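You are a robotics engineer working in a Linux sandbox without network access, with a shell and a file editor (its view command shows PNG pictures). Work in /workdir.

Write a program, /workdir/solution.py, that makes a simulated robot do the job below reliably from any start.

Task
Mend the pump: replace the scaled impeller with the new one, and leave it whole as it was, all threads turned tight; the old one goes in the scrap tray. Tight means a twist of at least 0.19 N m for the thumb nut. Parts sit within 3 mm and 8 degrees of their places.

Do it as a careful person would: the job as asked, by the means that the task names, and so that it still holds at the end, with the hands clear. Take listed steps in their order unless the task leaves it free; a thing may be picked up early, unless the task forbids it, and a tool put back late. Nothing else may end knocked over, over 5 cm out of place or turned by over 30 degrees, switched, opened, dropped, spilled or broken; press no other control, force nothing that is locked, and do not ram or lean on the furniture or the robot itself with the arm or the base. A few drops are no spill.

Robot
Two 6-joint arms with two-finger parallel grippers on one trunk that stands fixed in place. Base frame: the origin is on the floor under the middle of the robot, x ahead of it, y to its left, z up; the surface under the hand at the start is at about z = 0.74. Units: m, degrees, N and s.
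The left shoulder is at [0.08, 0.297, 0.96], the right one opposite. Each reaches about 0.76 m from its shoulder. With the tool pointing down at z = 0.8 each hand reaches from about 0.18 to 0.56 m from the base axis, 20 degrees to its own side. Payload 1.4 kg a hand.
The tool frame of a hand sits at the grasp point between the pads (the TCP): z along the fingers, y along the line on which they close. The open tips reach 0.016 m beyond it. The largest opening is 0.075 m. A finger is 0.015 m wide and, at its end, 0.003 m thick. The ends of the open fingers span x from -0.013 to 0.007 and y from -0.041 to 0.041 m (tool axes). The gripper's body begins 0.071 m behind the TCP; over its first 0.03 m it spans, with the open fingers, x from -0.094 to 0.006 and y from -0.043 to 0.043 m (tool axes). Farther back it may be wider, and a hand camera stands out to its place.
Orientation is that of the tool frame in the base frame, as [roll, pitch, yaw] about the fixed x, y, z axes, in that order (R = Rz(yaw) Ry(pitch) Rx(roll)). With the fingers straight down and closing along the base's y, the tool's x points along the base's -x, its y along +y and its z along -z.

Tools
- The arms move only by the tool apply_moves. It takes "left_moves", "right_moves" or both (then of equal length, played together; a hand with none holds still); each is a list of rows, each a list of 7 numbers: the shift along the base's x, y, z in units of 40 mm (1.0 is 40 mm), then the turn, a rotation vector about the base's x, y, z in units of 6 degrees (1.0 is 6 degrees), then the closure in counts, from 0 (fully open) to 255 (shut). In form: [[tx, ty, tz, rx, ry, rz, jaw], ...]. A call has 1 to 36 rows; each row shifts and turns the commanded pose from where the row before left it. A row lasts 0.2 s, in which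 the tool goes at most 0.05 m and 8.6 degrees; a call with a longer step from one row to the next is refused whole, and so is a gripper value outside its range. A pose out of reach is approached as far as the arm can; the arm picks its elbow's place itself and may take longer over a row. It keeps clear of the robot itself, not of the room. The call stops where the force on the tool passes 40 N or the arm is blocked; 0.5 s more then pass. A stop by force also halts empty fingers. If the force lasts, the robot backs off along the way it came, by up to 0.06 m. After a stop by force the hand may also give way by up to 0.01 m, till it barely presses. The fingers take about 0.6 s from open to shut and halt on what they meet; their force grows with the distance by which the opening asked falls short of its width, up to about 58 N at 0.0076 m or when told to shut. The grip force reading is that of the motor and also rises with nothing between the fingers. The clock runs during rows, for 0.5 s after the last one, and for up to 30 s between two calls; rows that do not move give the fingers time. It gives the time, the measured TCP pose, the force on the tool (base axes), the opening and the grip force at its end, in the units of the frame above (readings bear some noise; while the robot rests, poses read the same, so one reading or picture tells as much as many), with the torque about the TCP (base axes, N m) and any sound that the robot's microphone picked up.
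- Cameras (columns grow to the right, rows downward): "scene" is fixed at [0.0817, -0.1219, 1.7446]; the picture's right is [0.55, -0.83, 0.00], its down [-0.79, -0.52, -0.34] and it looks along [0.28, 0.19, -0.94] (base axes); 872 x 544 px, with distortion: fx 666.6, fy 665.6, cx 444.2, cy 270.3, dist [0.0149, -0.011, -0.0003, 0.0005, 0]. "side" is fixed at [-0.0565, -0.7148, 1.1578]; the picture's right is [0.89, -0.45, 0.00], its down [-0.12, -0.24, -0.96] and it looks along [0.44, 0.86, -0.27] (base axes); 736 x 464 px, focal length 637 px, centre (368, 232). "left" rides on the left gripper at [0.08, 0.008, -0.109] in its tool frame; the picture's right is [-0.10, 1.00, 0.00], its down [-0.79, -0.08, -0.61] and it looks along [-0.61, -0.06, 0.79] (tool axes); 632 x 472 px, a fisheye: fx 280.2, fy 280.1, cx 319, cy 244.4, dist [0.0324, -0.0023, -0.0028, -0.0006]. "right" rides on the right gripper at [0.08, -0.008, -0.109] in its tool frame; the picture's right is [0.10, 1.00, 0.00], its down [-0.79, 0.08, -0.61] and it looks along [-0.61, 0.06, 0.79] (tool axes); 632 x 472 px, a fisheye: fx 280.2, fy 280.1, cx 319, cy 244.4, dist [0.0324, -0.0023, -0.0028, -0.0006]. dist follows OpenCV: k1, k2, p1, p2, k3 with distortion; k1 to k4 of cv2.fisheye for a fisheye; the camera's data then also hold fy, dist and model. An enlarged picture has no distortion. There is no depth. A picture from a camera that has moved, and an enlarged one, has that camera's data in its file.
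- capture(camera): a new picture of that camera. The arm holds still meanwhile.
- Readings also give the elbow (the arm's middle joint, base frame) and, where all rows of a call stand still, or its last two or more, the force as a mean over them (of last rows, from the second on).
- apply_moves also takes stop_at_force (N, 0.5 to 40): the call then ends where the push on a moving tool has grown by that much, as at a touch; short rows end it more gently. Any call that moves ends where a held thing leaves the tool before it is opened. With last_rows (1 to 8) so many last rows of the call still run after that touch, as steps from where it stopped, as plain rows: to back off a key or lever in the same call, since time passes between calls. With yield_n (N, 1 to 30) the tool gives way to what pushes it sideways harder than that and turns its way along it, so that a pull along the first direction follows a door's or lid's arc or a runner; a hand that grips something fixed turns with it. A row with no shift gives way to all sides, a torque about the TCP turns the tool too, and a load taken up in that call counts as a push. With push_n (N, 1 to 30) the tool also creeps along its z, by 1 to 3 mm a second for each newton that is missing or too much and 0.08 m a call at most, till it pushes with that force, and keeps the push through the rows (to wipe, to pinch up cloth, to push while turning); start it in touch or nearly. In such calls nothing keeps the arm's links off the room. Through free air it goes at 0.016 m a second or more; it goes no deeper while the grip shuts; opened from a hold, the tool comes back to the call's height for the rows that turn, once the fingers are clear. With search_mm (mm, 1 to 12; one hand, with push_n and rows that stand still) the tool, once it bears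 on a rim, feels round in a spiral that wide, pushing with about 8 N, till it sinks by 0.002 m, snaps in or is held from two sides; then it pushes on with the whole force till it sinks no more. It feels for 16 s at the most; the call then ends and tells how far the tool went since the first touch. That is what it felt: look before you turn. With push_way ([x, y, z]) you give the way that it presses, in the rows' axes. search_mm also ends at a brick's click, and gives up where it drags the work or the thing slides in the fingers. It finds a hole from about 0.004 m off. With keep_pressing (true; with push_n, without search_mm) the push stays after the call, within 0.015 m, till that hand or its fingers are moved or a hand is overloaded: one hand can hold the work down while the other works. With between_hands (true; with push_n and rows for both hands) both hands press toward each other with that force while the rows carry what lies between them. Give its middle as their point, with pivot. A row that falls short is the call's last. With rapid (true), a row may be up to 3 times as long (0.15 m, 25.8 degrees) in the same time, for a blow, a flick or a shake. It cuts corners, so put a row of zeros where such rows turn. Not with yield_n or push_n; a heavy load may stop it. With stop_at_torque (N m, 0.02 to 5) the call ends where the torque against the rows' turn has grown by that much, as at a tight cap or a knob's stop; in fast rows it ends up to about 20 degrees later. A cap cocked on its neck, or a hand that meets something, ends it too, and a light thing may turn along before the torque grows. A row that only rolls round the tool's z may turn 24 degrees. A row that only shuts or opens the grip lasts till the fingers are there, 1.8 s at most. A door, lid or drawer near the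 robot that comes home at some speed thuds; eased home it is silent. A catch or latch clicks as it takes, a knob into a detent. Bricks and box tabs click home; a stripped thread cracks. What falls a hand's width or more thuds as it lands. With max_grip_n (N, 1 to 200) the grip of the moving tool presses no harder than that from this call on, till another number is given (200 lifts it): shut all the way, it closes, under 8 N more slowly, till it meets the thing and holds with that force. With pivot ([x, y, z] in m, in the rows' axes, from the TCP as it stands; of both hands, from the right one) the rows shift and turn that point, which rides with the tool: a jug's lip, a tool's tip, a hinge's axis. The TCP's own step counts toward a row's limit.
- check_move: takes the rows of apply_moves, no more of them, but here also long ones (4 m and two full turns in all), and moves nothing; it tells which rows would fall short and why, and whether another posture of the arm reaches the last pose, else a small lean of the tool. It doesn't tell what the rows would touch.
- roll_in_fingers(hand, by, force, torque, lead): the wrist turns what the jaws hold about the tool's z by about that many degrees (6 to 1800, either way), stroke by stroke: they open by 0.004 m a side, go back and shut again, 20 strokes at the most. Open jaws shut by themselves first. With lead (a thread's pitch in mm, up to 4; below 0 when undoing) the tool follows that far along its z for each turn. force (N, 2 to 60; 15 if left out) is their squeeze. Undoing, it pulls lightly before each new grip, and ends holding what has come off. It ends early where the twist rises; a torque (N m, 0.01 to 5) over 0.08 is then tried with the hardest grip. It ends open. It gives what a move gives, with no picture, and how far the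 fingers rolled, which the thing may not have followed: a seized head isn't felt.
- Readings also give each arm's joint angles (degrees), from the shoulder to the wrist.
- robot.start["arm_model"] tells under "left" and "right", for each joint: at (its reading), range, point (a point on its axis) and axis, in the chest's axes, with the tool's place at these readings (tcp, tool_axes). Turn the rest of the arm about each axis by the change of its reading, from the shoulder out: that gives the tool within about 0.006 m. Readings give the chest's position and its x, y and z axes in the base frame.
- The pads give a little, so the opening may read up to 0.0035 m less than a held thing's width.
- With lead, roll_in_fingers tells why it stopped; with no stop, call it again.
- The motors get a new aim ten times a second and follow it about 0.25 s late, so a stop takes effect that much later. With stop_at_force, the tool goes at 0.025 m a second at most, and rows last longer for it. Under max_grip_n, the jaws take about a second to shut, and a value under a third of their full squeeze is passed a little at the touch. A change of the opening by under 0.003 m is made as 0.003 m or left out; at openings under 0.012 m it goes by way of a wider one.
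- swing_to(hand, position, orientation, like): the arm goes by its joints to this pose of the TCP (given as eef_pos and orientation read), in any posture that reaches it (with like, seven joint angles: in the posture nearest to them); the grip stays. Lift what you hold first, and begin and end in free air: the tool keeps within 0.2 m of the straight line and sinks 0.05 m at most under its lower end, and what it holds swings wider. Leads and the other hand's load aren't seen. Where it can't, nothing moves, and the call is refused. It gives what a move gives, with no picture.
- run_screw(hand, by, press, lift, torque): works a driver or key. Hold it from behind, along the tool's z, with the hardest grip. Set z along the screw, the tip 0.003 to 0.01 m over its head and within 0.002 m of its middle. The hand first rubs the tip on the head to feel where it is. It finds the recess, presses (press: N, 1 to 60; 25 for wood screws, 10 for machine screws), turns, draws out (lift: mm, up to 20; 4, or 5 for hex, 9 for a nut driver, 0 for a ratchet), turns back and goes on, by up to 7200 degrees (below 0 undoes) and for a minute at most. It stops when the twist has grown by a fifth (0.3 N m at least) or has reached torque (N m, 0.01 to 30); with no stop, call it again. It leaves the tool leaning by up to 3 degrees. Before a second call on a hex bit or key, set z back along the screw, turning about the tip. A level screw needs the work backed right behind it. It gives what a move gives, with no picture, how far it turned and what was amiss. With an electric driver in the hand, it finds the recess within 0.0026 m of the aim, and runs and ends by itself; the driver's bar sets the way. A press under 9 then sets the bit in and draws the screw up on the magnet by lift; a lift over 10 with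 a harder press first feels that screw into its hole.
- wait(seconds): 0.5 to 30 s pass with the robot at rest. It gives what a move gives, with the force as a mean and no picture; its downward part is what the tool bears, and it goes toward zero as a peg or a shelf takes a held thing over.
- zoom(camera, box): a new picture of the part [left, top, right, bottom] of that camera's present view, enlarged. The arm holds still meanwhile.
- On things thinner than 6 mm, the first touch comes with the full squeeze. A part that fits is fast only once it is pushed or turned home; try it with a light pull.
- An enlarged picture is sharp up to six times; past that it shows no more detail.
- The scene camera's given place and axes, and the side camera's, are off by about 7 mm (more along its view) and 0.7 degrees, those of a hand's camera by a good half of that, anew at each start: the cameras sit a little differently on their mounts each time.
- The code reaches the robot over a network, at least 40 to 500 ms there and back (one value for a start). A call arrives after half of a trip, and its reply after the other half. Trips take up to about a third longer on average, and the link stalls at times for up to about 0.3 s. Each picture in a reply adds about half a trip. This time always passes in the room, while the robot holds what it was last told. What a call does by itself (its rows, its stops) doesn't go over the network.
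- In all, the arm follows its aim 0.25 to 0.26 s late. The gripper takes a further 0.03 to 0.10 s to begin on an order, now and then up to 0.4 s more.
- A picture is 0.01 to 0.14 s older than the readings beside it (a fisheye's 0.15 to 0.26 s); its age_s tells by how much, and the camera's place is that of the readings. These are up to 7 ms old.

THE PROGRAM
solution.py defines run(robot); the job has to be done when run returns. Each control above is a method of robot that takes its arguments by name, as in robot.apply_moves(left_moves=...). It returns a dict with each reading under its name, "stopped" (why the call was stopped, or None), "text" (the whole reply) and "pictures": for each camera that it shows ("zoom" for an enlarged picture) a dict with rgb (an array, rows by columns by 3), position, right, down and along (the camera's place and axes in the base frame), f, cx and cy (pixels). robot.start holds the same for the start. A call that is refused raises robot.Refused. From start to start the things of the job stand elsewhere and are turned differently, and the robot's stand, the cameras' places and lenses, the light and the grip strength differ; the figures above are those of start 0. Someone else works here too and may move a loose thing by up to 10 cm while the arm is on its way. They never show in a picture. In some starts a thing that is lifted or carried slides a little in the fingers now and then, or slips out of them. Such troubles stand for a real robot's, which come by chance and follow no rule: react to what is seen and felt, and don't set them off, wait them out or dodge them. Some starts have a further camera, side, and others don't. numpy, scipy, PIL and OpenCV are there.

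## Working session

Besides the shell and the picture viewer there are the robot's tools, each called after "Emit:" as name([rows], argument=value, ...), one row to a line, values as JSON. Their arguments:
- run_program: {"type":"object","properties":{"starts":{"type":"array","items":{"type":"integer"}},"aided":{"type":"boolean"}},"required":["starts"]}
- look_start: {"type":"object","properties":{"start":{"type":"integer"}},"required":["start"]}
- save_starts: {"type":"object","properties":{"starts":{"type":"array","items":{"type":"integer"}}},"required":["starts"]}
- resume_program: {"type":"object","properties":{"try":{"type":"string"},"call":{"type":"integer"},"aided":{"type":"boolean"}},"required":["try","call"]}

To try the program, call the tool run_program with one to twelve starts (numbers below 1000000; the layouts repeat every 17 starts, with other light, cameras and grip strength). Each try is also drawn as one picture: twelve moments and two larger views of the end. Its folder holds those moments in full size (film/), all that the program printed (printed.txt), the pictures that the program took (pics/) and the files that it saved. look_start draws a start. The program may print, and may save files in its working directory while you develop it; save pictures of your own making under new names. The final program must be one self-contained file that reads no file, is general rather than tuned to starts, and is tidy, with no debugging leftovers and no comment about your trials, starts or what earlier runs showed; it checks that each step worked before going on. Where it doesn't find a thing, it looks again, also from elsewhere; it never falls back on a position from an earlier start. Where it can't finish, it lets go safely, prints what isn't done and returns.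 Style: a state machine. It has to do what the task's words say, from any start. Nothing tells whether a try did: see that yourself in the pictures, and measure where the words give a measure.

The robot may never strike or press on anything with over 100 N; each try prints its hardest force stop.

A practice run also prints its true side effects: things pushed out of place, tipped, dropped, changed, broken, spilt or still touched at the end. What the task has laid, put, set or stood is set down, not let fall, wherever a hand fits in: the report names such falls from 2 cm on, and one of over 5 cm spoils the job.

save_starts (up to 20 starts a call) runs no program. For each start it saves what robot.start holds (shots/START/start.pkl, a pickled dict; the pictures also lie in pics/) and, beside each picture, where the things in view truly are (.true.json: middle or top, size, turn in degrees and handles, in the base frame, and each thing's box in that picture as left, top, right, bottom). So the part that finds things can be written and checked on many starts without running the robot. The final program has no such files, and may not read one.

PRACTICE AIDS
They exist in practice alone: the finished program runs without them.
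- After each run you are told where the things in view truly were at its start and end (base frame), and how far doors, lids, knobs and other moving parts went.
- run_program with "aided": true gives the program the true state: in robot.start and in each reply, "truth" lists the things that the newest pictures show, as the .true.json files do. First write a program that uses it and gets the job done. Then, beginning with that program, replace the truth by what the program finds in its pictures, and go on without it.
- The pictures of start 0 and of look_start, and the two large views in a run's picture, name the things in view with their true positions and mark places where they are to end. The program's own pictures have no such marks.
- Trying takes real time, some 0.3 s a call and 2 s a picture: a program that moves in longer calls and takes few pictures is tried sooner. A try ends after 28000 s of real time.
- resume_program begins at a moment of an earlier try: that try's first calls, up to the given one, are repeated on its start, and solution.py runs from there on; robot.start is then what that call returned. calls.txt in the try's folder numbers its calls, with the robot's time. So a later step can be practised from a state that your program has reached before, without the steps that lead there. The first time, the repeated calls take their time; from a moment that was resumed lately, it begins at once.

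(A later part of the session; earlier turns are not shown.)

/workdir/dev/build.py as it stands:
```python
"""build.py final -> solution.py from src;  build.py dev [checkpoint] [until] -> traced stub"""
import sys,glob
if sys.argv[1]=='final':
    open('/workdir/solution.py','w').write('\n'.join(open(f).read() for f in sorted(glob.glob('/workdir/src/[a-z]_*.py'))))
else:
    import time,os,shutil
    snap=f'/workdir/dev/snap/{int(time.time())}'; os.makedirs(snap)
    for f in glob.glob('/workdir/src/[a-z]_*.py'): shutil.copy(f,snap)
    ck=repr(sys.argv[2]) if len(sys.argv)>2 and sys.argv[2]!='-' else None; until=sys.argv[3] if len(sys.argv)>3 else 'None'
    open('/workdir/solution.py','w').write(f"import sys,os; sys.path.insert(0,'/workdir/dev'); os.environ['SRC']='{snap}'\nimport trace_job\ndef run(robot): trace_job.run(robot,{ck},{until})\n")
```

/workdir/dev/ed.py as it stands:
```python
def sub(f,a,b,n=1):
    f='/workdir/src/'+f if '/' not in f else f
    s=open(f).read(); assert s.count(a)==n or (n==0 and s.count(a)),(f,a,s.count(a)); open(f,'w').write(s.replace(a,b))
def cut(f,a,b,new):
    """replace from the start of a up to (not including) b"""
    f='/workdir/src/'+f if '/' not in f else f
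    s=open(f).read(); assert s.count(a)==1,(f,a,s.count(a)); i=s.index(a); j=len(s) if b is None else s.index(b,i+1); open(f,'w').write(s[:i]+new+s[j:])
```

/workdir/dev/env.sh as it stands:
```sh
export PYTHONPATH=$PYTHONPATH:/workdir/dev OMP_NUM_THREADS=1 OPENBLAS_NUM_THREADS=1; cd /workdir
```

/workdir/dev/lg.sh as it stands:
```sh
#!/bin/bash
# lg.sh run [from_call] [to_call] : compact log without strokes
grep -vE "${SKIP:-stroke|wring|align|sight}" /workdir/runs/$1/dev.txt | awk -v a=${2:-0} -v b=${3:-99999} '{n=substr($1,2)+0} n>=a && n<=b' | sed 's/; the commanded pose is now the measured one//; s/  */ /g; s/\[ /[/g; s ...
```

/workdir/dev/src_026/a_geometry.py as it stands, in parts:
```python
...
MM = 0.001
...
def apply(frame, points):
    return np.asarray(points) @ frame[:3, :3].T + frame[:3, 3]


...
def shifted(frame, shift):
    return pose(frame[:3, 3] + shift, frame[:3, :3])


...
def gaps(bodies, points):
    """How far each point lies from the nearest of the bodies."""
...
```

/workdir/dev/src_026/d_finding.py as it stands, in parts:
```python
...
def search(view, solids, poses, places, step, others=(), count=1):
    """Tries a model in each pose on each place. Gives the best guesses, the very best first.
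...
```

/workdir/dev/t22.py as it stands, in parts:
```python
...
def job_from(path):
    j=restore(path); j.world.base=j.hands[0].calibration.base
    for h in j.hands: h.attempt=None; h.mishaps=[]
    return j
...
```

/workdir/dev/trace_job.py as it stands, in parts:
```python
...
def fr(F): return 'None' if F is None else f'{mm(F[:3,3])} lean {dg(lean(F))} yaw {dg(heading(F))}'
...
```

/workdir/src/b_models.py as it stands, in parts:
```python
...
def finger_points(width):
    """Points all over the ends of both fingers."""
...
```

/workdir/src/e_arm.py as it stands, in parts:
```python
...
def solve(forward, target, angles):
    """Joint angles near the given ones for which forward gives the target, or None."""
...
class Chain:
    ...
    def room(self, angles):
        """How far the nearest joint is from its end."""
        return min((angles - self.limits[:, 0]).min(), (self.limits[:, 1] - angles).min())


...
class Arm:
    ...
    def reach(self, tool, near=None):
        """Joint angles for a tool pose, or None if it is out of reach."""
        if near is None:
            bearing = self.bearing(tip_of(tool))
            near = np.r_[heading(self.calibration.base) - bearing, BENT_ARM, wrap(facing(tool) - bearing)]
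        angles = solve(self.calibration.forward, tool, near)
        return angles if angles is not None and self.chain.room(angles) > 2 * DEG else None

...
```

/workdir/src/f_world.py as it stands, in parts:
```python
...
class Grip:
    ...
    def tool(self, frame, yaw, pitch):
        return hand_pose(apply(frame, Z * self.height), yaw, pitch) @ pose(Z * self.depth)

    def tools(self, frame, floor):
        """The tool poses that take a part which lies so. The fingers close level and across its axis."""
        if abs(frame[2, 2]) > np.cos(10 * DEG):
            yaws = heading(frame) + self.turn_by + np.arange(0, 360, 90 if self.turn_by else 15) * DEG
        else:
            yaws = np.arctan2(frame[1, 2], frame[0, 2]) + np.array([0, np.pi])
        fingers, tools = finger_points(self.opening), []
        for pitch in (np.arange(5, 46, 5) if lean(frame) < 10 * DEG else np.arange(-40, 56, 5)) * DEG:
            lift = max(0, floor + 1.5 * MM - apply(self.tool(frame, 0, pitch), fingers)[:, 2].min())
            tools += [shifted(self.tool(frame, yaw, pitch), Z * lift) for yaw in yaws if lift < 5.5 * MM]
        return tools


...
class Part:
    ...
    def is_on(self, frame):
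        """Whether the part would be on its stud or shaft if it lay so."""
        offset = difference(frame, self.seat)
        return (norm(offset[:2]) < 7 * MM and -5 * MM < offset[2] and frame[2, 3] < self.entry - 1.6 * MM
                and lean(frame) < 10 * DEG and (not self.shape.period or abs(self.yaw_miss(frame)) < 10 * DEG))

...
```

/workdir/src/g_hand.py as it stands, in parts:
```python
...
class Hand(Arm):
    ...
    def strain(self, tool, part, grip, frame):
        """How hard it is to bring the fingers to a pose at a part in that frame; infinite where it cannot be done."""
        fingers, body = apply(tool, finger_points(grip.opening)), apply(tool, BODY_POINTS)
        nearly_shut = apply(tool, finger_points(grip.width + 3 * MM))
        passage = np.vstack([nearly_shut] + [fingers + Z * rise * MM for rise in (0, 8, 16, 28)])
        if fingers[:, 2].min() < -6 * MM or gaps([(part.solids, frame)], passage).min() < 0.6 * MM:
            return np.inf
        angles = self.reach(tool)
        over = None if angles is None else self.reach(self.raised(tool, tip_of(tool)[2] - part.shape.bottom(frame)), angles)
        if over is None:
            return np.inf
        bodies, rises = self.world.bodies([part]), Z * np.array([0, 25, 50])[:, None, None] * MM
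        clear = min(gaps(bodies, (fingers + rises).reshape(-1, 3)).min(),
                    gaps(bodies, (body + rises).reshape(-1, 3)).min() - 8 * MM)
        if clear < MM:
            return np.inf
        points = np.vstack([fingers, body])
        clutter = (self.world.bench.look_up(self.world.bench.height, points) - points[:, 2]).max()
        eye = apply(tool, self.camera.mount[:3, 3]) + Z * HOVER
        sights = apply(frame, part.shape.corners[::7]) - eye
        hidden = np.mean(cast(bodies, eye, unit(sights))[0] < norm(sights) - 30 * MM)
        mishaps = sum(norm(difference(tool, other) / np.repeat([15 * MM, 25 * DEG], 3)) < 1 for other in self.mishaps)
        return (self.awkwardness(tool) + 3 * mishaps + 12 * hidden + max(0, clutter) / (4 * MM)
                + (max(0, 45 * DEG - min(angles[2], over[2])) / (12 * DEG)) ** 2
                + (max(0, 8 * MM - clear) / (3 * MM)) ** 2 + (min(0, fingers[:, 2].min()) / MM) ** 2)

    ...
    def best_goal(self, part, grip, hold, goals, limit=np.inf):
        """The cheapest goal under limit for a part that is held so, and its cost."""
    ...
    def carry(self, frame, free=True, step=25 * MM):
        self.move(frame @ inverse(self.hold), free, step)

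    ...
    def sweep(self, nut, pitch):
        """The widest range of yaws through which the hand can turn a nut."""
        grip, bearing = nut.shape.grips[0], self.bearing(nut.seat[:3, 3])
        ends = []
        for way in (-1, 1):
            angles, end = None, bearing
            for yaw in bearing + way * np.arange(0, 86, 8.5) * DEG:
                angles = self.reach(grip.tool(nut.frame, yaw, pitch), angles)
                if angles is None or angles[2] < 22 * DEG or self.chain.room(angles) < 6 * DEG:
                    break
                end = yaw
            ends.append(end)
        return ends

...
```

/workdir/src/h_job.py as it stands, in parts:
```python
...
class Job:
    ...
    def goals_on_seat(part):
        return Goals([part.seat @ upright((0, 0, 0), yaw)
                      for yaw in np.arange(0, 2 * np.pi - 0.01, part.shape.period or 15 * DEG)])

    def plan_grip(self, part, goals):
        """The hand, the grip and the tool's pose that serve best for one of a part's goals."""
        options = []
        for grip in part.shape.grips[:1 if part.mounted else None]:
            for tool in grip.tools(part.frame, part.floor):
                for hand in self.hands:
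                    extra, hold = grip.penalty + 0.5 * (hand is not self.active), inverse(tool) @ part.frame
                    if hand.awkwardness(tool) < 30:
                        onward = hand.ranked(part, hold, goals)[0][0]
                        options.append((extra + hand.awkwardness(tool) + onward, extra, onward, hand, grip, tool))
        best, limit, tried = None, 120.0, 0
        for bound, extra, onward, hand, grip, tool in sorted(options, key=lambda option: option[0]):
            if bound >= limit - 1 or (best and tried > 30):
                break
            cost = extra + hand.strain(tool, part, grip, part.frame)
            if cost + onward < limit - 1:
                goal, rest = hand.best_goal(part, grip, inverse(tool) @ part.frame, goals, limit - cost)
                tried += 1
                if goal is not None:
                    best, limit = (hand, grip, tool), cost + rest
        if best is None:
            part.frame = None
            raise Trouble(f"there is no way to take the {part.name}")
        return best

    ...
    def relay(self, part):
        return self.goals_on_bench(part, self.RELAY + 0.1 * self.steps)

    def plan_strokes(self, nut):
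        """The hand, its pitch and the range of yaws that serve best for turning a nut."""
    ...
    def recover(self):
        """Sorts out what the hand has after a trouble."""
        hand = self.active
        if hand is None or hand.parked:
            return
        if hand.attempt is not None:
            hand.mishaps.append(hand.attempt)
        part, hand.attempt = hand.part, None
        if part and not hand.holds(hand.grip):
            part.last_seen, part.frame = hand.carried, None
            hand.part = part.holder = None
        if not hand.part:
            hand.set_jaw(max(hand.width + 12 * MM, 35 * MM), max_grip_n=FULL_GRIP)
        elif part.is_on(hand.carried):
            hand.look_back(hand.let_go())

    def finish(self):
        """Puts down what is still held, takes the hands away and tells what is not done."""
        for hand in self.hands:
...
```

```bash
cd /workdir; . dev/env.sh; cat > /tmp/e.py <<'E'
from ed import *
sub('src/g_hand.py','''        nearly_shut = apply(tool, finger_points(grip.width + 3 * MM))
        passage = np.vstack([nearly_shut] + [fingers + Z * rise * MM for rise in (0, 8, 16, 28)])
        if fingers[:, 2].min() < -6 * MM or gaps([(part.solids, frame)], passage).min() < 0.6 * MM:
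            return np.inf
''','')
sub('src/g_hand.py','''        mishaps = sum(''','''        passage = np.vstack([fingers + Z * rise * MM for rise in (8, 16, 28)])
        snags = gaps([(part.solids, frame)], passage).min() < 0.6 * MM
        mishaps = sum(''')
sub('src/g_hand.py','3 * mishaps + 12 * hidden','60 * snags + 3 * mishaps + 12 * hidden')
sub('src/f_world.py','''    def tools(self, frame, floor):''','''    def has_room(self, part, tool):
        """Whether the fingers, open and nearly shut, are clear of the part."""
        fingers = np.vstack([finger_points(self.opening), finger_points(self.width + 3 * MM)])
        return gaps([(part.solids, part.frame)], apply(tool, fingers)).min() > 0.6 * MM

    def tools(self, frame, floor):''')
sub('src/h_job.py','''            cost = extra + hand.strain(tool, part, grip, part.frame)
''','''            cost = extra + hand.strain(tool, part, grip, part.frame) if grip.has_room(part, tool) else np.inf
''')
sub('src/h_job.py','''        elif part.is_on(hand.carried):
            hand.look_back''','''        elif part.is_on(hand.carried):
            if part is self.world.housing:
                with suppress(Trouble):
                    hand.carry(part.seat, free=False, step=4 * MM)
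            hand.look_back''')
E
python /tmp/e.py; head -30 src/a_geometry.py; SKIP=zzz dev/lg.sh 029_start13 40 80 | cut -c1-200; SKIP=zzz dev/lg.sh 029_start20 55 72 | cut -c1-200
```

```text
from collections import Counter
from enum import Enum, auto
from operator import attrgetter

import cv2
import numpy as np
from scipy.spatial import ConvexHull, cKDTree
from scipy.spatial.transform import Rotation

MM = 0.001
DEG = np.pi / 180
X, Y, Z = np.eye(3)


# ---------------------------------------------------------------- rigid motions

def turn(vector):
    return cv2.Rodrigues(np.asarray(vector, float))[0]


def turn_vector(matrix):
    return Rotation.from_matrix(matrix).as_rotvec()


def pose(position=(0, 0, 0), axes=None):
    result = np.eye(4)
    result[:3, 3] = position
    if axes is not None:
        result[:3, :3] = axes
    return result
c40 stroke r z 118.1 tz -0.12 net -0.20 drift [0.7 -0.3 -0.6] tip [-1.9 54.3 123.2] yaw 120.8 p 24.8 w 24.9 F [-15. -6. -2.]
c42 stroke r z 118.6 tz 0.05 net -0.03 drift [0.6 -0.3 -0.8] tip [-2.1 54.8 124.1] yaw 121.2 p 25.1 w 24.3 F [-16. -8. -3.]
c44 stroke r z 119.1 tz -0.1 net -0.18 drift [-0.1 -0.6 -0.6] tip [-2.4 54.9 123.5] yaw 120.7 p 25.2 w 24.3 F [-12. -5. -4.]
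c45 spot nut 0.86 n 85 [0.5 54.1 118.7] lean 0.1 yaw -0.0 TRUE [0. 54. 118.] tilt 0 yaw 131.0
c47 stroke r z 119.2 tz -0.12 net -0.20 drift [0.5 0.1 -0.7] tip [-2.2 54.6 124.5] yaw 121.4 p 24.9 w 24.9 F [-15. -8. -2.]
c49 stroke r z 119.7 tz -0.1 net -0.17 drift [0.8 0. -1.1] tip [-2.3 55.2 125.2] yaw 121.5 p 25.2 w 24.3 F [-15. -6. -1.]
c51 stroke r z 120.1 tz -0.1 net -0.18 drift [0.5 -0.1 -1.1] tip [-2.5 55. 125.4] yaw 121.1 p 25.1 w 24.3 F [-9. -3. -0.]
c53 stroke r z 120.6 tz -0.08 net -0.15 drift [0.1 -0.4 -0.8] tip [-2.8 55.4 126.] yaw 121.4 p 25.3 w 24.6 F [-11. -3. -1.]
c55 stroke r z 121.1 tz -0.07 net -0.13 drift [-0.2 -0.9 -1.1] tip [-2.4 55.2 126.3] yaw 121.3 p 25.3 w 24.6 F [-13. -5. -2.]
c56 along False 0.4
c57 spot nut 0.94 n 86 [0.1 54. 122.1] lean 0.2 yaw -0.0 TRUE [0. 54. 121.] tilt 0 yaw 266.0
c59 stroke r z 122.2 tz -0.09 net -0.15 drift [0.1 -0.6 -0.8] tip [-2.2 55. 127.6] yaw 121.5 p 25.1 w 24.0 F [-16. -6. -3.]
c59 PRINT UNSCREW_NUT: a pose is out of reach
c59 STEP 4 RECOVER cpu 28
c60 let_go [-1.1 53.2 122.2] lean 0.2 yaw -0.0 tip [-2.6 56.7 129.4] yaw 121.8 p 25.2 w 38.1 F [4. 2. 1.]
c62 sight r True 0.96 n 291 [2. -0.5 -1.2 0.1 0.2 -0.3]
c63 spot nut 0.99 n 95 [0.2 53.7 121.6] lean 0.4 yaw -0.0 TRUE [0. 54. 121.] tilt 0 yaw 77.0
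c63 STEP 5 UNSCREW_NUT cpu 28
c63 strokes right [20. -40.7 120.8] cpu 0.3
c65 sight r True 0.94 n 424 [1.4 -1.1 -0.9 0.1 0. -0.2]
c66 spot nut 0.99 n 94 [0. 53.9 121.2] lean 0.3 yaw -0.0 TRUE [0. 54. 121.] tilt 0 yaw 77.0
c70 stroke r z 121.7 tz -0.11 net -0.17 drift [-0.8 -0.6 -2.6] tip [-2.9 53.9 125.3] yaw 121.1 p 20.0 w 24.9 F [-13. -7. -1.]
c71 along False 0.8
c73 stroke r z 122.1 tz -0.04 net -0.11 drift [-0.8 -1.4 -3.6] tip [-3.2 55.4 129.3] yaw 120.9 p 20.6 w 24.3 F [-13. -7. -1.]
c74 PRINT UNSCREW_NUT: a pose is out of reach
c74 STEP 6 RECOVER cpu 29
c74 STEP 7 UNSCREW_NUT cpu 29
c76 hold 1.00 n 81 [-117.9 114.1 47.8] lean 0.8 yaw -75.8 rel [2.8 -0. 12.8] TRUE [-117. 113. 46.] tilt 1 yaw -34.0
c76 goal [-120. 115. 0.1] lean 0.0 yaw -75.9 yaw 45.0 p 20.7
c77 bare True [-120. 115.]
c80 let_go [-120.6 115.1 0.9] lean 0.3 yaw -75.6 tip [-118.3 117.9 9.8] yaw 45.3 p 21.5 w 38.4 F [0. -0. 0.]
c56 stroke l z 121.0 tz -0.07 net -0.13 drift [0.3 1.2 -0.7] tip [3.1 57.6 127.4] yaw 51.2 p 20.7 w 24.8 F [5. -1. 0.]
c57 along False 0.3
c58 spot nut 0.99 n 79 [0.1 55.2 121.5] lean 0.4 yaw 0.0 TRUE [0. 54. 121.] tilt 0 yaw 259.0
c60 stroke l z 122.0 tz -0.05 net -0.12 drift [-0.1 1.5 -0.7] tip [2.9 57.6 127.6] yaw 51.4 p 20.8 w 24.1 F [0. 2. -0.]
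c61 along False 0.7
c63 stroke l z 122.2 tz -0.12 net -0.20 drift [0. 1.6 -0.7] tip [2.2 57.8 128.2] yaw 50.7 p 20.8 w 24.5 F [-8. 8. -0.]
c64 along False 0.8
c66 stroke l z 122.2 tz -0.05 net -0.12 drift [-0.1 2.1 -1.2] tip [2.4 57. 129.3] yaw 51.1 p 20.8 w 24.8 F [-1. 3. 0.]
c67 PRINT UNSCREW_NUT: a pose is out of reach
c67 STEP 4 RECOVER cpu 27
c67 STEP 5 UNSCREW_NUT cpu 27
c69 hold 1.00 n 80 [-120.6 111.5 42.5] lean 0.1 yaw -80.6 rel [2.2 -0. 11.9] TRUE [-122. 112. 42.] tilt 0 yaw -33.0
c69 goal [-120. 115. 0.1] lean 0.0 yaw -81.1 yaw -29.4 p 21.0
c70 bare True [-120. 115.]
```

```bash
cd /workdir; . dev/env.sh; sed -i 's/^from enum import Enum, auto/from contextlib import suppress\nfrom enum import Enum, auto/' src/a_geometry.py; python dev/build.py dev >/dev/null; cat > dev/t24.py <<'E'
from t22 import *
for f in ('/workdir/runs/029_start13/ck/04_c59.pkl','/workdir/runs/029_start20/ck/04_c67.pkl'):
    j=job_from(f); h=j.active
    print(dg(h.chain.limits.T)); print(dg(h.angles),dg(h.aim))
    for dz in (0,12,22,45):
        print(dz,dg(solve(h.calibration.forward,shifted(h.tool,Z*dz*MM),h.angles)))
for f in ('/workdir/runs/029_start12/ck/11_c199.pkl','/workdir/runs/029_start24/ck/09_c168.pkl'):
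    j=job_from(f); h=j.active; part=h.part
    g,c=h.best_goal(part,h.grip,h.hold,(j.goals_on_seat(part),j.relay(part))); print(fr(g),c)
E
python dev/t24.py
```

```text
[[-148.  -88.   14.  -88.    2. -118.]
 [ 173.  118.  175.   88.  178.  118.]]
[ 32.4  59.2  37.8  82.4  63.9 -88.3] [ 32.4  58.7  38.9  81.3  64.  -87.6]
0 [ 32.4  59.2  37.8  82.4  63.9 -88.3]
12 [ 32.4  60.2  33.1  86.1  63.9 -88.3]
22 [ 32.4  61.8  27.8  89.9  63.9 -88.3]AttributeError: 'NoneType' object has no attribute 'degrees'

The above exception was the direct cause of the following exception:

Traceback (most recent call last):
  File "/workdir/dev/t24.py", line 6, in <module>
    print(dz,dg(solve(h.calibration.forward,shifted(h.tool,Z*dz*MM),h.angles)))
             ~~^^^^^^^^^^^^^^^^^^^^^^^^^^^^^^^^^^^^^^^^^^^^^^^^^^^^^^^^^^^^^^^
  File "/workdir/dev/lib.py", line 16, in dg
    def dg(v): return np.round(np.degrees(v),1)
                               ~~~~~~~~~~^^^
TypeError: loop of ufunc does not support argument 0 of type NoneType which has no callable degrees method
```

```bash
cd /workdir; . dev/env.sh; cat > /tmp/e.py <<'E'
from ed import *
sub('src/g_hand.py','''                angles = self.reach(grip.tool(nut.frame, yaw, pitch), angles)
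                if angles is None or angles[2] < 22 * DEG or self.chain.room(angles) < 6 * DEG:
                    break
''','''                tool = grip.tool(nut.frame, yaw, pitch)
                angles = self.reach(tool, angles)
                if angles is None or angles[2] < 22 * DEG or self.chain.room(angles) < 6 * DEG:
                    break
                if way > 0 and self.reach(shifted(tool, Z * 36 * MM), angles) is None:
                    break
''')
sub('src/g_hand.py','''"""The widest range of yaws through which the hand can turn a nut."""''','''"""The widest range of yaws through which the hand can turn a nut, and at whose end it can lift it."""''')
E
python /tmp/e.py; python dev/build.py dev >/dev/null; cat > dev/t24.py <<'E'
from t22 import *
import glob
for s in (10,11,12,13,14,20):
    j=job_from(glob.glob(f'/workdir/runs/029_start{s}/ck/03_*')[0])
    for n in j.world.nuts:
        r=j.plan_strokes(n); print(s,r[0].name,dg(np.array(r[1:])),dg(r[3]-r[2]))
for f in ('/workdir/runs/029_start12/ck/11_c199.pkl','/workdir/runs/029_start24/ck/09_c168.pkl'):
    j=job_from(f); h=j.active; part=h.part
    g,c=h.best_goal(part,h.grip,h.hold,(j.goals_on_seat(part),j.relay(part))); print(fr(g),c)
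E
python dev/t24.py; for s in 10 11 12 13 14 20; do grep -h strokes runs/029_start$s/dev.txt | head -2; done
```

```text
10 right [ 25.  -49.2 120.8] 170.0
10 right [ 15.  -60.6 109.4] 170.0
11 left [  15.  -123.4   38.1] 161.5
11 right [ 15.  -61.2 108.8] 170.0
12 left [  20.  -122.9   47.1] 170.0
12 right [ 15.  -60.5 109.5] 170.0
13 right [ 25.  -49.2 112.3] 161.5
13 right [ 15.  -60.5 109.5] 170.0
14 left [  15.  -107.6   62.4] 170.0
14 left [  25.  -119.6   50.4] 170.0
20 left [  20.  -119.    42.5] 161.5
20 right [ 20.  -58.1 111.9] 170.0
[ 0.  0. 87.] lean 0.0 yaw 90.0 0.15894425321707228
[ 0.  0. 87.] lean 0.0 yaw 90.0 0.2674795980193817
c30 t66   strokes right [ 25.  -49.2 120.8] cpu 0.4
c78 t168   strokes right [ 15.  -60.6 109.4] cpu 0.3
c30 t75   strokes right [ 25.  -49.6 120.4] cpu 0.4
c74 t184   strokes right [ 15.  -61.2 108.8] cpu 0.3
c30 t67   strokes right [ 25.  -48.9 121.1] cpu 0.4
c79 t167   strokes right [ 15.  -60.5 109.5] cpu 0.3
c30 t68   strokes right [ 25.  -49.2 120.8] cpu 0.3
c63 t152   strokes right [ 20.  -40.7 120.8] cpu 0.3
c28 t67   strokes left [  15.  -107.6   62.4] cpu 0.3
c73 t188   strokes left [  25.  -119.6   50.4] cpu 0.4
c30 t69   strokes left [  20. -119.   51.] cpu 0.4
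c75 t175   strokes right [ 20.  -58.1 111.9] cpu 0.3
```

```bash
cd /workdir; . dev/env.sh; SKIP='stroke |wring' dev/lg.sh 029_start10 395 470 | cut -c1-200
```

```text
c396 sight r True 0.90 n 542 [0.1 0.2 0.3 0. -0. -0.1]
c396 align [-0.4 53.8 124.7] lean 1.1 yaw -90.1 TRUE [0. 55. 124.] tilt 1 yaw -57.0
c398 sight r True 0.89 n 542 [0.2 0.2 0.3 0. -0. -0.1]
c398 steered False [-0.4 53.8 124.6] lean 1.1 yaw -90.1 TRUE [0. 55. 124.] tilt 1 yaw -57.0
c401 sight r True 0.91 n 562 [-0.2 0.7 -0.4 0.1 0. -0.2]
c402 hold 1.00 n 73 [-0.4 54.3 133.2] lean 0.5 yaw -89.7 rel [-1.6 -0.1 14.2] TRUE [0. 55. 133.] tilt 0 yaw -56.0
c409 align [1. 54.3 130.2] lean 0.3 yaw -89.7 TRUE [2. 55. 130.] tilt 0 yaw -56.0
c411 sight r True 0.90 n 557 [0.3 0.1 0.3 0. -0. -0.]
c413 align [0.4 54.3 130.5] lean 0.4 yaw -89.6 TRUE [1. 55. 130.] tilt 0 yaw -56.0
c415 sight r True 0.92 n 564 [0.1 -0.4 0.4 -0. -0. -0.1]
c420 align [0.4 54.4 130.8] lean 0.5 yaw -89.4 TRUE [2. 55. 131.] tilt 1 yaw -56.0
c422 sight r True 0.92 n 570 [0.6 -0.2 0.9 0. -0.1 -0.2]
c426 align [0.7 55. 132.1] lean 0.7 yaw -89.4 TRUE [2. 56. 132.] tilt 1 yaw -56.0
c428 sight r True 0.90 n 556 [-0.4 -0.2 -0.2 -0. 0.1 -0.1]
c428 align [0.5 54.7 129.1] lean 0.7 yaw -89.6 TRUE [1. 55. 128.] tilt 1 yaw -56.0
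c430 sight r True 0.91 n 537 [0.8 0.2 1. 0.1 -0.2 -0.2]
c430 align [-0.4 54. 124.4] lean 1.1 yaw -89.6 TRUE [0. 54. 123.] tilt 2 yaw -56.0
c432 sight r True 0.91 n 526 [-0.4 -0.5 -0.4 -0.1 0.1 -0.1]
c432 steered True [-0.9 53.3 122.5] lean 1.3 yaw -89.6 TRUE [0. 54. 122.] tilt 0 yaw -56.0
c432 insert [-0.9 53.3 122.5] lean 1.3 yaw -89.6 tip [-1.9 52.7 130.6] yaw 30.6 p 14.4 w 24.8 F [0. 1. 2.]
c433 press [0. 52.9 122.6] lean 0.5 yaw -89.8 tip [-1.1 52.2 130.6] yaw 30.4 p 15.4 w 24.8 F [-1. -0. 1.]
c434 let_go [0. 52.9 122.6] lean 0.5 yaw -89.8 tip [-0.2 53. 130.6] yaw 30.4 p 15.7 w 37.6 F [1. -0. 0.]
c436 sight r True 0.93 n 493 [0.6 0.4 0.5 0.1 -0.2 -0.2]
c437 spot nut 0.99 n 91 [-0.3 53.7 122.4] lean 0.3 yaw -89.8 TRUE [0. 54. 122.] tilt 0 yaw -56.0
c437 STEP 12 TIGHTEN_NUT cpu 70
c437 strokes right [15. -49.2 120.8] cpu 0.3
c439 sight r True 0.93 n 495 [-0.6 -0.9 0. -0.1 0.1 -0.1]
c440 spot nut 0.98 n 92 [-0.2 53.7 124.6] lean 0.2 yaw -89.8 TRUE [0. 54. 122.] tilt 0 yaw -56.0
c440 PRINT TIGHTEN_NUT: the nut is not on its stud
c440 STEP 13 RECOVER cpu 71
c441 STEP 14 START_NUT cpu 71
c441 plan r grip 0 yaw 60.2 p 15.0 cpu 1.0
c443 spot nut 1.00 n 91 [-0.8 54.1 123.9] lean 0.2 yaw -89.8 TRUE [0. 54. 122.] tilt 0 yaw -56.0
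c448 pick r nut True tip [-1.1 54.2 126.3] yaw 60.5 p 14.5 w 24.8 F [-0. -2. 0.] plan [0.5 54.8 130.2]
c450 hold 0.99 n 74 [-1.3 51.9 141.9] lean 0.5 yaw -90.4 rel [-1.9 -0.1 8.7] TRUE [-1. 53. 139.] tilt 1 yaw -56.0
c450 goal [0. 54. 116.1] lean 0.0 yaw -90.0 yaw 59.9 p 14.0
c451 sight r True 0.90 n 540 [-0.3 -0.4 -1.8 -0. 0.1 0.1]
c454 sight r True 0.92 n 542 [-0.2 -0.5 1.2 -0. -0.1 -0.1]
c455 hold 1.00 n 74 [2.1 54.9 144.5] lean 1.4 yaw -90.6 rel [-2. -0.1 8.9] TRUE [3. 56. 143.] tilt 2 yaw -56.0
c458 sight r True 0.91 n 541 [0.8 0.6 1.2 0.1 -0.2 -0.2]
c459 hold 1.00 n 74 [0.6 53.8 135.9] lean 0.5 yaw -90.7 rel [-2.1 -0.1 9.1] TRUE [0. 54. 133.] tilt 1 yaw -56.0
c462 align [1. 54.8 133.9] lean 0.6 yaw -90.5 TRUE [1. 55. 131.] tilt 1 yaw -56.0
c464 sight r True 0.91 n 526 [-0.9 -1.1 -0.8 -0.1 0.1 -0.1]
c467 align [1.3 55. 133.1] lean 0.7 yaw -90.5 TRUE [2. 56. 133.] tilt 1 yaw -56.0
c469 sight r True 0.91 n 516 [1.3 0.4 -0.3 0.2 -0.3 -0.2]
c470 align [0.4 54.3 129.6] lean 0.8 yaw -90.6 TRUE [0. 54. 130.] tilt 1 yaw -56.0
```

```bash
cd /workdir; . dev/env.sh; SKIP='stroke |wring|sight' dev/lg.sh 029_start10 365 400 | cut -c1-200; echo; SKIP='stroke |wring|sight' dev/lg.sh 029_start14 225 520 | cut -c1-170
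```

```text
c365 align [0.3 54.3 127.4] lean 0.9 yaw -89.6 TRUE [1. 55. 127.] tilt 1 yaw -56.0
c367 steered False [0.6 54.4 127.5] lean 0.9 yaw -89.7 TRUE [1. 55. 127.] tilt 1 yaw -56.0
c371 hold 1.00 n 71 [0.1 54.2 128.9] lean 0.5 yaw -90.0 rel [-1.6 -0.1 14.1] TRUE [1. 55. 128.] tilt 0 yaw -57.0
c371 align [0.1 54.2 128.9] lean 0.5 yaw -90.0 TRUE [1. 55. 128.] tilt 0 yaw -57.0
c376 align [0.2 54. 127.9] lean 0.5 yaw -90.1 TRUE [1. 55. 128.] tilt 0 yaw -57.0
c383 align [-0.2 53.7 126.] lean 0.9 yaw -90.1 TRUE [0. 55. 125.] tilt 1 yaw -57.0
c385 align [-0.3 53.8 126.] lean 0.9 yaw -90.1 TRUE [0. 55. 125.] tilt 1 yaw -57.0
c388 align [-0.5 53.8 125.] lean 1.0 yaw -90.0 TRUE [0. 55. 124.] tilt 1 yaw -57.0
c390 align [-0.4 53.8 124.8] lean 1.0 yaw -90.1 TRUE [0. 55. 124.] tilt 1 yaw -57.0
c392 align [-0.4 53.8 124.7] lean 1.1 yaw -90.1 TRUE [0. 55. 124.] tilt 1 yaw -57.0
c394 align [-0.4 53.8 124.7] lean 1.1 yaw -90.1 TRUE [0. 55. 124.] tilt 1 yaw -57.0
c396 align [-0.4 53.8 124.7] lean 1.1 yaw -90.1 TRUE [0. 55. 124.] tilt 1 yaw -57.0
c398 steered False [-0.4 53.8 124.6] lean 1.1 yaw -90.1 TRUE [0. 55. 124.] tilt 1 yaw -57.0

c225 align [0.7 -0. 129.2] lean 0.5 yaw -0.4 TRUE [-13. -1. 129.] tilt 1 yaw 0.0
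c227 steered True [-0. 0.6 123.2] lean 1.1 yaw -0.3 TRUE [-13. 0. 122.] tilt 1 yaw 0.0
c227 insert [-0. 0.6 123.2] lean 1.1 yaw -0.3 tip [0.7 0.4 162.9] yaw -29.5 p 11.7 w 28.8 F [-2. 0. 3.]
c229 press [0.1 -0.1 80.3] lean 0.2 yaw 0.3 tip [0.1 -0.2 120.] yaw -28.9 p 12.7 w 28.8 F [-1. -0. -0.]
c230 let_go [0.1 -0.1 80.3] lean 0.2 yaw 0.3 tip [1.2 -1.2 119.6] yaw -28.9 p 13.0 w 44.0 F [-6. 3. -1.]
c233 spot housing 0.96 n 361 [0.2 -0. 80.2] lean 0.4 yaw 0.1 TRUE [-13. 0. 80.] tilt 0 yaw 0.0
c233 STEP 10 START_NUT cpu 46
c233 plan l grip 0 yaw -17.5 p 15.0 cpu 0.9
c235 spot nut 1.00 n 91 [-120.3 117. 0.6] lean 0.7 yaw -77.5 TRUE [-121. 115. 0.] tilt 0 yaw -29.0
c240 pick l nut True tip [-120.7 118. 6.2] yaw -17.7 p 14.9 w 24.2 F [-2. -0. 4.] plan [-118.2 116.7 6.8]
c241 !! stopped in row 7 (left hand): the held thing left the tool thud
c241 STEP 11 RECOVER cpu 48
c242 STEP 12 FIND_PARTS cpu 48
c245 find nut scene 0.95 n 79 [-66.6 161.8 -0.1] lean 1.3 yaw -0.7 TRUE [-67. 162. 0.] tilt 0 yaw 265.0 cpu 0.9
c245 STEP 13 START_NUT cpu 49
c245 plan l grip 0 yaw -0.7 p 20.0 cpu 1.3
c247 spot nut 0.99 n 93 [-66.1 163.5 0.9] lean 0.8 yaw -0.8 TRUE [-67. 162. 0.] tilt 0 yaw 265.0
c252 pick l nut True tip [-67.4 163.5 4.7] yaw -1.3 p 19.5 w 24.9 F [-1. -0. 2.] plan [-64.9 162. 5.7]
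c254 hold 1.00 n 81 [-0.6 53.8 144.3] lean 1.0 yaw -45.2 rel [-2.4 0. 10.5] TRUE [0. 54. 144.] tilt 1 yaw 216.0
c254 goal [0. 54. 116.1] lean 0.0 yaw -45.0 yaw -45.6 p 19.8
c259 hold 0.99 n 81 [-0.9 53.9 132.5] lean 0.2 yaw -45.1 rel [-2.3 0. 10.4] TRUE [0. 53. 132.] tilt 0 yaw 217.0
c261 align [1.2 53.3 131.3] lean 0.4 yaw -45.0 TRUE [2. 52. 131.] tilt 1 yaw 217.0
c265 align [0.3 53.6 127.8] lean 0.6 yaw -44.8 TRUE [1. 52. 127.] tilt 1 yaw 217.0
c268 align [0.3 54.2 127.3] lean 0.7 yaw -44.6 TRUE [1. 52. 127.] tilt 1 yaw 217.0
c271 align [0.5 53.8 127.1] lean 0.8 yaw -44.6 TRUE [1. 52. 127.] tilt 1 yaw 217.0
c274 align [0.6 53.8 127.2] lean 0.9 yaw -44.6 TRUE [1. 52. 127.] tilt 1 yaw 217.0
c283 align [0.9 54. 127.6] lean 1.0 yaw -44.5 TRUE [2. 52. 127.] tilt 1 yaw 217.0
c292 align [1.4 53.9 127.4] lean 1.3 yaw -44.4 TRUE [2. 52. 127.] tilt 1 yaw 217.0
c301 align [1. 53.5 127.4] lean 1.3 yaw -44.5 TRUE [2. 52. 127.] tilt 2 yaw 217.0
c309 align [0.5 53.9 127.3] lean 1.6 yaw -44.6 TRUE [2. 52. 126.] tilt 2 yaw 217.0
c311 steered False [1. 53.3 127.5] lean 1.5 yaw -44.5 TRUE [2. 52. 126.] tilt 2 yaw 217.0
c315 hold 1.00 n 81 [0.3 54.2 131.4] lean 0.6 yaw -45.1 rel [-2.4 0. 10.5] TRUE [1. 53. 131.] tilt 1 yaw 216.0
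c322 align [0.4 53.9 128.6] lean 0.4 yaw -45.5 TRUE [1. 53. 128.] tilt 1 yaw 216.0
c325 align [0.4 54.1 127.3] lean 0.5 yaw -45.7 TRUE [1. 53. 127.] tilt 1 yaw 215.0
c327 align [0.4 54. 127.5] lean 0.5 yaw -45.6 TRUE [1. 53. 127.] tilt 1 yaw 215.0
c329 align [0.4 53.9 127.4] lean 0.6 yaw -45.7 TRUE [1. 53. 127.] tilt 1 yaw 215.0
c331 align [0.5 53.9 127.5] lean 0.6 yaw -45.7 TRUE [1. 53. 127.] tilt 1 yaw 215.0
c333 align [0.5 53.8 127.4] lean 0.5 yaw -45.6 TRUE [1. 53. 127.] tilt 1 yaw 215.0
c335 align [0.6 53.8 127.4] lean 0.6 yaw -45.7 TRUE [2. 53. 127.] tilt 1 yaw 215.0
c344 align [0.6 53.6 127.] lean 1.0 yaw -45.7 TRUE [2. 53. 127.] tilt 1 yaw 215.0
c353 align [0.7 54. 127.] lean 1.1 yaw -45.7 TRUE [2. 53. 127.] tilt 1 yaw 215.0
c355 steered False [1. 53.7 127.4] lean 1.0 yaw -45.7 TRUE [2. 53. 127.] tilt 1 yaw 215.0
c359 hold 0.99 n 81 [1.6 53.1 140.] lean 0.5 yaw -45.0 rel [-2.2 0. 10.3] TRUE [2. 52. 139.] tilt 1 yaw 216.0
c365 align [1.6 53.2 133.9] lean 0.4 yaw -45.0 TRUE [2. 52. 133.] tilt 0 yaw 216.0
c368 align [0.1 53.6 127.8] lean 0.5 yaw -45.0 TRUE [1. 52. 127.] tilt 1 yaw 216.0
c372 align [0.5 54.2 127.3] lean 0.6 yaw -45.0 TRUE [1. 52. 127.] tilt 1 yaw 216.0
c375 align [0.4 53.6 127.1] lean 0.7 yaw -45.0 TRUE [1. 52. 127.] tilt 1 yaw 216.0
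c384 align [0.9 53.4 127.2] lean 1.0 yaw -44.9 TRUE [2. 52. 127.] tilt 1 yaw 216.0
c393 align [1.2 53.8 127.3] lean 1.1 yaw -44.7 TRUE [2. 52. 127.] tilt 1 yaw 216.0
c402 align [1.3 53.8 127.] lean 1.3 yaw -44.7 TRUE [2. 52. 127.] tilt 1 yaw 216.0
c410 align [0.7 53.8 127.4] lean 1.6 yaw -44.7 TRUE [2. 52. 126.] tilt 2 yaw 216.0
c414 align [0.5 54.2 127.3] lean 1.6 yaw -44.7 TRUE [2. 53. 126.] tilt 2 yaw 216.0
c416 steered False [0.7 53.7 127.5] lean 1.6 yaw -44.8 TRUE [2. 53. 126.] tilt 2 yaw 216.0
c420 hold 0.98 n 81 [0.1 53.7 131.4] lean 0.3 yaw -45.3 rel [-2.2 0.1 10.2] TRUE [1. 53. 131.] tilt 0 yaw 215.0
c424 align [1.3 53.6 131.1] lean 0.1 yaw -45.5 TRUE [2. 53. 131.] tilt 0 yaw 215.0
c433 align [0.8 53.6 129.9] lean 0.5 yaw -45.7 TRUE [2. 52. 129.] tilt 1 yaw 215.0
c436 align [0.4 53.8 127.4] lean 0.6 yaw -45.6 TRUE [1. 52. 127.] tilt 1 yaw 215.0
c439 align [0.5 53.9 127.4] lean 0.7 yaw -45.6 TRUE [2. 52. 127.] tilt 1 yaw 214.0
c448 align [0.7 53.6 127.2] lean 0.9 yaw -45.5 TRUE [2. 52. 127.] tilt 1 yaw 214.0
c457 align [0.9 53.9 127.1] lean 1.0 yaw -45.5 TRUE [2. 52. 127.] tilt 1 yaw 214.0
c466 align [0.9 54.1 127.2] lean 1.1 yaw -45.6 TRUE [2. 52. 127.] tilt 1 yaw 214.0
c473 align [0.5 53.8 127.2] lean 1.2 yaw -45.7 TRUE [2. 52. 127.] tilt 1 yaw 214.0
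c479 align [0.5 54. 126.9] lean 1.3 yaw -45.6 TRUE [2. 53. 127.] tilt 1 yaw 214.0
c481 steered False [0.6 53.6 127.6] lean 1.2 yaw -45.6 TRUE [2. 53. 127.] tilt 1 yaw 214.0
c481 insert TROUBLE [0.6 53.6 127.6] lean 1.2 yaw -45.6 tip [0.5 53.7 131.6] yaw -46.0 p 20.9 w 24.4 F [2. -1. 6.]
c481 PRINT START_NUT: the nut does not go on
c481 STEP 14 RECOVER cpu 80
c481 STEP 15 START_NUT cpu 80
c483 hold 0.97 n 81 [1.7 54.6 151.4] lean 0.9 yaw -75.1 rel [-2.2 0. 10.1] TRUE [2. 54. 150.] tilt 1 yaw 184.0
c483 goal [0. 54. 116.1] lean 0.0 yaw -75.0 yaw -75.5 p 22.1
c488 hold 0.97 n 81 [-0.2 54.9 136.2] lean 0.2 yaw -75.0 rel [-2.3 0. 10.1] TRUE [0. 54. 136.] tilt 0 yaw 185.0
c490 align [1.7 53.5 134.9] lean 0.7 yaw -74.9 TRUE [2. 52. 135.] tilt 1 yaw 185.0
c496 align [0.3 53.8 127.2] lean 0.4 yaw -75.0 TRUE [0. 52. 127.] tilt 1 yaw 184.0
c499 align [0.4 53.6 127.1] lean 0.4 yaw -75.0 TRUE [1. 52. 127.] tilt 1 yaw 184.0
c502 align [0.4 53.8 127.6] lean 0.5 yaw -74.9 TRUE [1. 52. 127.] tilt 1 yaw 184.0
c508 align [0.6 53.8 127.4] lean 0.9 yaw -74.8 TRUE [1. 52. 127.] tilt 1 yaw 185.0
c513 align [0.5 53.9 127.3] lean 1.0 yaw -74.8 TRUE [1. 52. 127.] tilt 1 yaw 185.0
```

```bash
cd /workdir; . dev/env.sh; cat > dev/t25.py <<'E'
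import re,glob,sys,numpy as np
for kind in ('FIT_NEW','FIT_HOUSING','START_NUT'):
  print(kind)
  for f in sorted(sum((glob.glob(f'/workdir/runs/{r}_*/dev.txt') for r in sys.argv[1:]),[])):
    st=None; stalls=[]; n0=0
    for l in open(f):
        m=re.search(r'STEP \d+ (\w+)',l)
        if m: st=m.group(1); stalls=[]
        if st!=kind: continue
        c=int(l.split()[0][1:]) if l.startswith('c') else 0
        if ' goal ' in l: n0=c; yaw=np.radians(float(re.findall(r'yaw (\S+)',l)[-1]))
        m=re.search(r'steered (\w+) \[(.*?)\].*?(TRUE \[(.*?)\])',l)
        if m:
            p=np.array(m.group(2).split(),float); t=np.array(m.group(4).split(),float)
            if m.group(1)=='False': stalls.append(p[2]); continue
            s=np.array([0,54*np.sign(p[1])]) if kind=='START_NUT' else np.zeros(2)
            d=p[:2]-s; a=np.array([np.cos(yaw),np.sin(yaw)])
            print(f"  {f.split('/')[3]:12s} calls {c-n0:3d} along {d@a:5.1f} side {a[0]*d[1]-a[1]*d[0]:5.1f} z {p[2]:.1f} dz {p[2]-t[2]:4.1f} stalls {np.round(stalls,1).tolist()}")
E
python dev/t25.py 026 027 028 029
```

```text
FIT_NEWTraceback (most recent call last):
  File "/workdir/dev/t25.py", line 17, in <module>
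    d=p[:2]-s; a=np.array([np.cos(yaw),np.sin(yaw)])
                                  ^^^
NameError: name 'yaw' is not defined
```

```bash
cd /workdir; . dev/env.sh; sed -i 's/st=None; stalls=\[\]; n0=0/st=None; stalls=[]; n0=0; yaw=None/; s/            s=np.array(\[0,54/            if yaw is None: continue\n            s=np.array([0,54/' dev/t25.py; sed -i "s/        if ' goal ' in l: n0=c; yaw=np.radians(float(re.findall(r'yaw (\\\\S+)',l)\[-1\]))/        if ' pick ' in l: n0=c\n        if ' goal ' in l: yaw=np.radians(float(re.findall(r'yaw (\\\\S+)',l)[-1]))/" dev/t25.py; python dev/t25.py 028 029
```

```text
FIT_NEW
  028_start2   calls  12 along   0.5 side  -0.1 z 101.4 dz  0.4 stalls []
  029_start10  calls  13 along  -0.1 side   0.4 z 101.6 dz  0.6 stalls []
  029_start11  calls  18 along  -0.3 side  -0.1 z 101.1 dz  0.1 stalls []
  029_start13  calls  20 along  -0.9 side  -0.2 z 102.0 dz  1.0 stalls []
  029_start14  calls  20 along   0.0 side   0.0 z 101.4 dz  0.4 stalls []
  029_start15  calls  16 along  -0.3 side   0.3 z 101.6 dz  0.6 stalls []
  029_start16  calls  35 along  -0.6 side   0.0 z 101.4 dz  0.4 stalls []
  029_start18  calls  25 along  -0.1 side  -0.8 z 102.0 dz  0.0 stalls []
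  029_start20  calls  20 along  -0.6 side  -0.1 z 101.9 dz  0.9 stalls []
  029_start25  calls  15 along  -0.3 side   0.1 z 101.7 dz  1.7 stalls []
FIT_HOUSING
  029_start10  calls  66 along  -0.7 side  -0.2 z 123.0 dz  1.0 stalls [125.2]
  029_start11  calls  27 along  -0.5 side  -0.7 z 121.5 dz  0.5 stalls []
  029_start13  calls  28 along  -0.9 side   0.3 z 123.5 dz  1.5 stalls []
  029_start14  calls  31 along  -0.3 side   0.5 z 123.2 dz  1.2 stalls []
  029_start15  calls  35 along  -0.8 side  -0.2 z 121.5 dz  1.5 stalls []
  029_start16  calls  48 along  -0.2 side  -0.5 z 122.8 dz  0.8 stalls []
  029_start18  calls  28 along   0.1 side  -0.2 z 120.6 dz  0.6 stalls []
  029_start20  calls  22 along  -1.2 side   0.2 z 122.2 dz  1.2 stalls []
  029_start25  calls  28 along  -1.1 side   0.4 z 118.7 dz  1.7 stalls []
START_NUT
  029_start10  calls 141 along  -1.1 side  -0.2 z 122.5 dz  0.5 stalls [127.8, 127.5, 124.6]
  029_start10  calls  27 along  -1.1 side   0.3 z 122.8 dz  0.8 stalls []
  029_start10  calls  19 along  -0.8 side  -0.1 z 122.1 dz  0.1 stalls []
  029_start11  calls  34 along  -0.5 side   0.3 z 122.3 dz  0.3 stalls []
  029_start11  calls  16 along  -0.4 side   0.3 z 122.4 dz  0.4 stalls []
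  029_start13  calls  28 along   0.9 side   0.5 z 122.6 dz  0.6 stalls []
  029_start13  calls  18 along   0.7 side   0.5 z 123.5 dz  0.5 stalls []
  029_start14  calls 305 along  -0.9 side  -0.5 z 123.7 dz  0.7 stalls [127.5]
  029_start14  calls 155 along  -1.3 side  -0.3 z 122.6 dz  0.6 stalls [127.4, 127.5, 127.5]
  029_start15  calls  25 along  -0.8 side  -0.0 z 123.2 dz  0.2 stalls []
  029_start15  calls  12 along  -0.5 side   0.7 z 122.0 dz  0.0 stalls []
  029_start16  calls  16 along  -0.2 side   0.1 z 124.1 dz  0.1 stalls []
  029_start16  calls  16 along   0.0 side  -0.1 z 122.2 dz  0.2 stalls []
  029_start18  calls  15 along   0.1 side   0.5 z 121.9 dz -0.1 stalls []
  029_start18  calls  24 along  -0.3 side   0.4 z 122.0 dz  0.0 stalls []
  029_start20  calls  27 along  -0.6 side  -0.6 z 122.5 dz  0.5 stalls []
  029_start20  calls  14 along  -1.0 side  -0.2 z 123.5 dz  1.5 stalls []
  029_start25  calls  16 along  -0.7 side  -0.8 z 122.1 dz  0.1 stalls []
  029_start25  calls  30 along   0.4 side  -0.6 z 121.9 dz -0.1 stalls []
```

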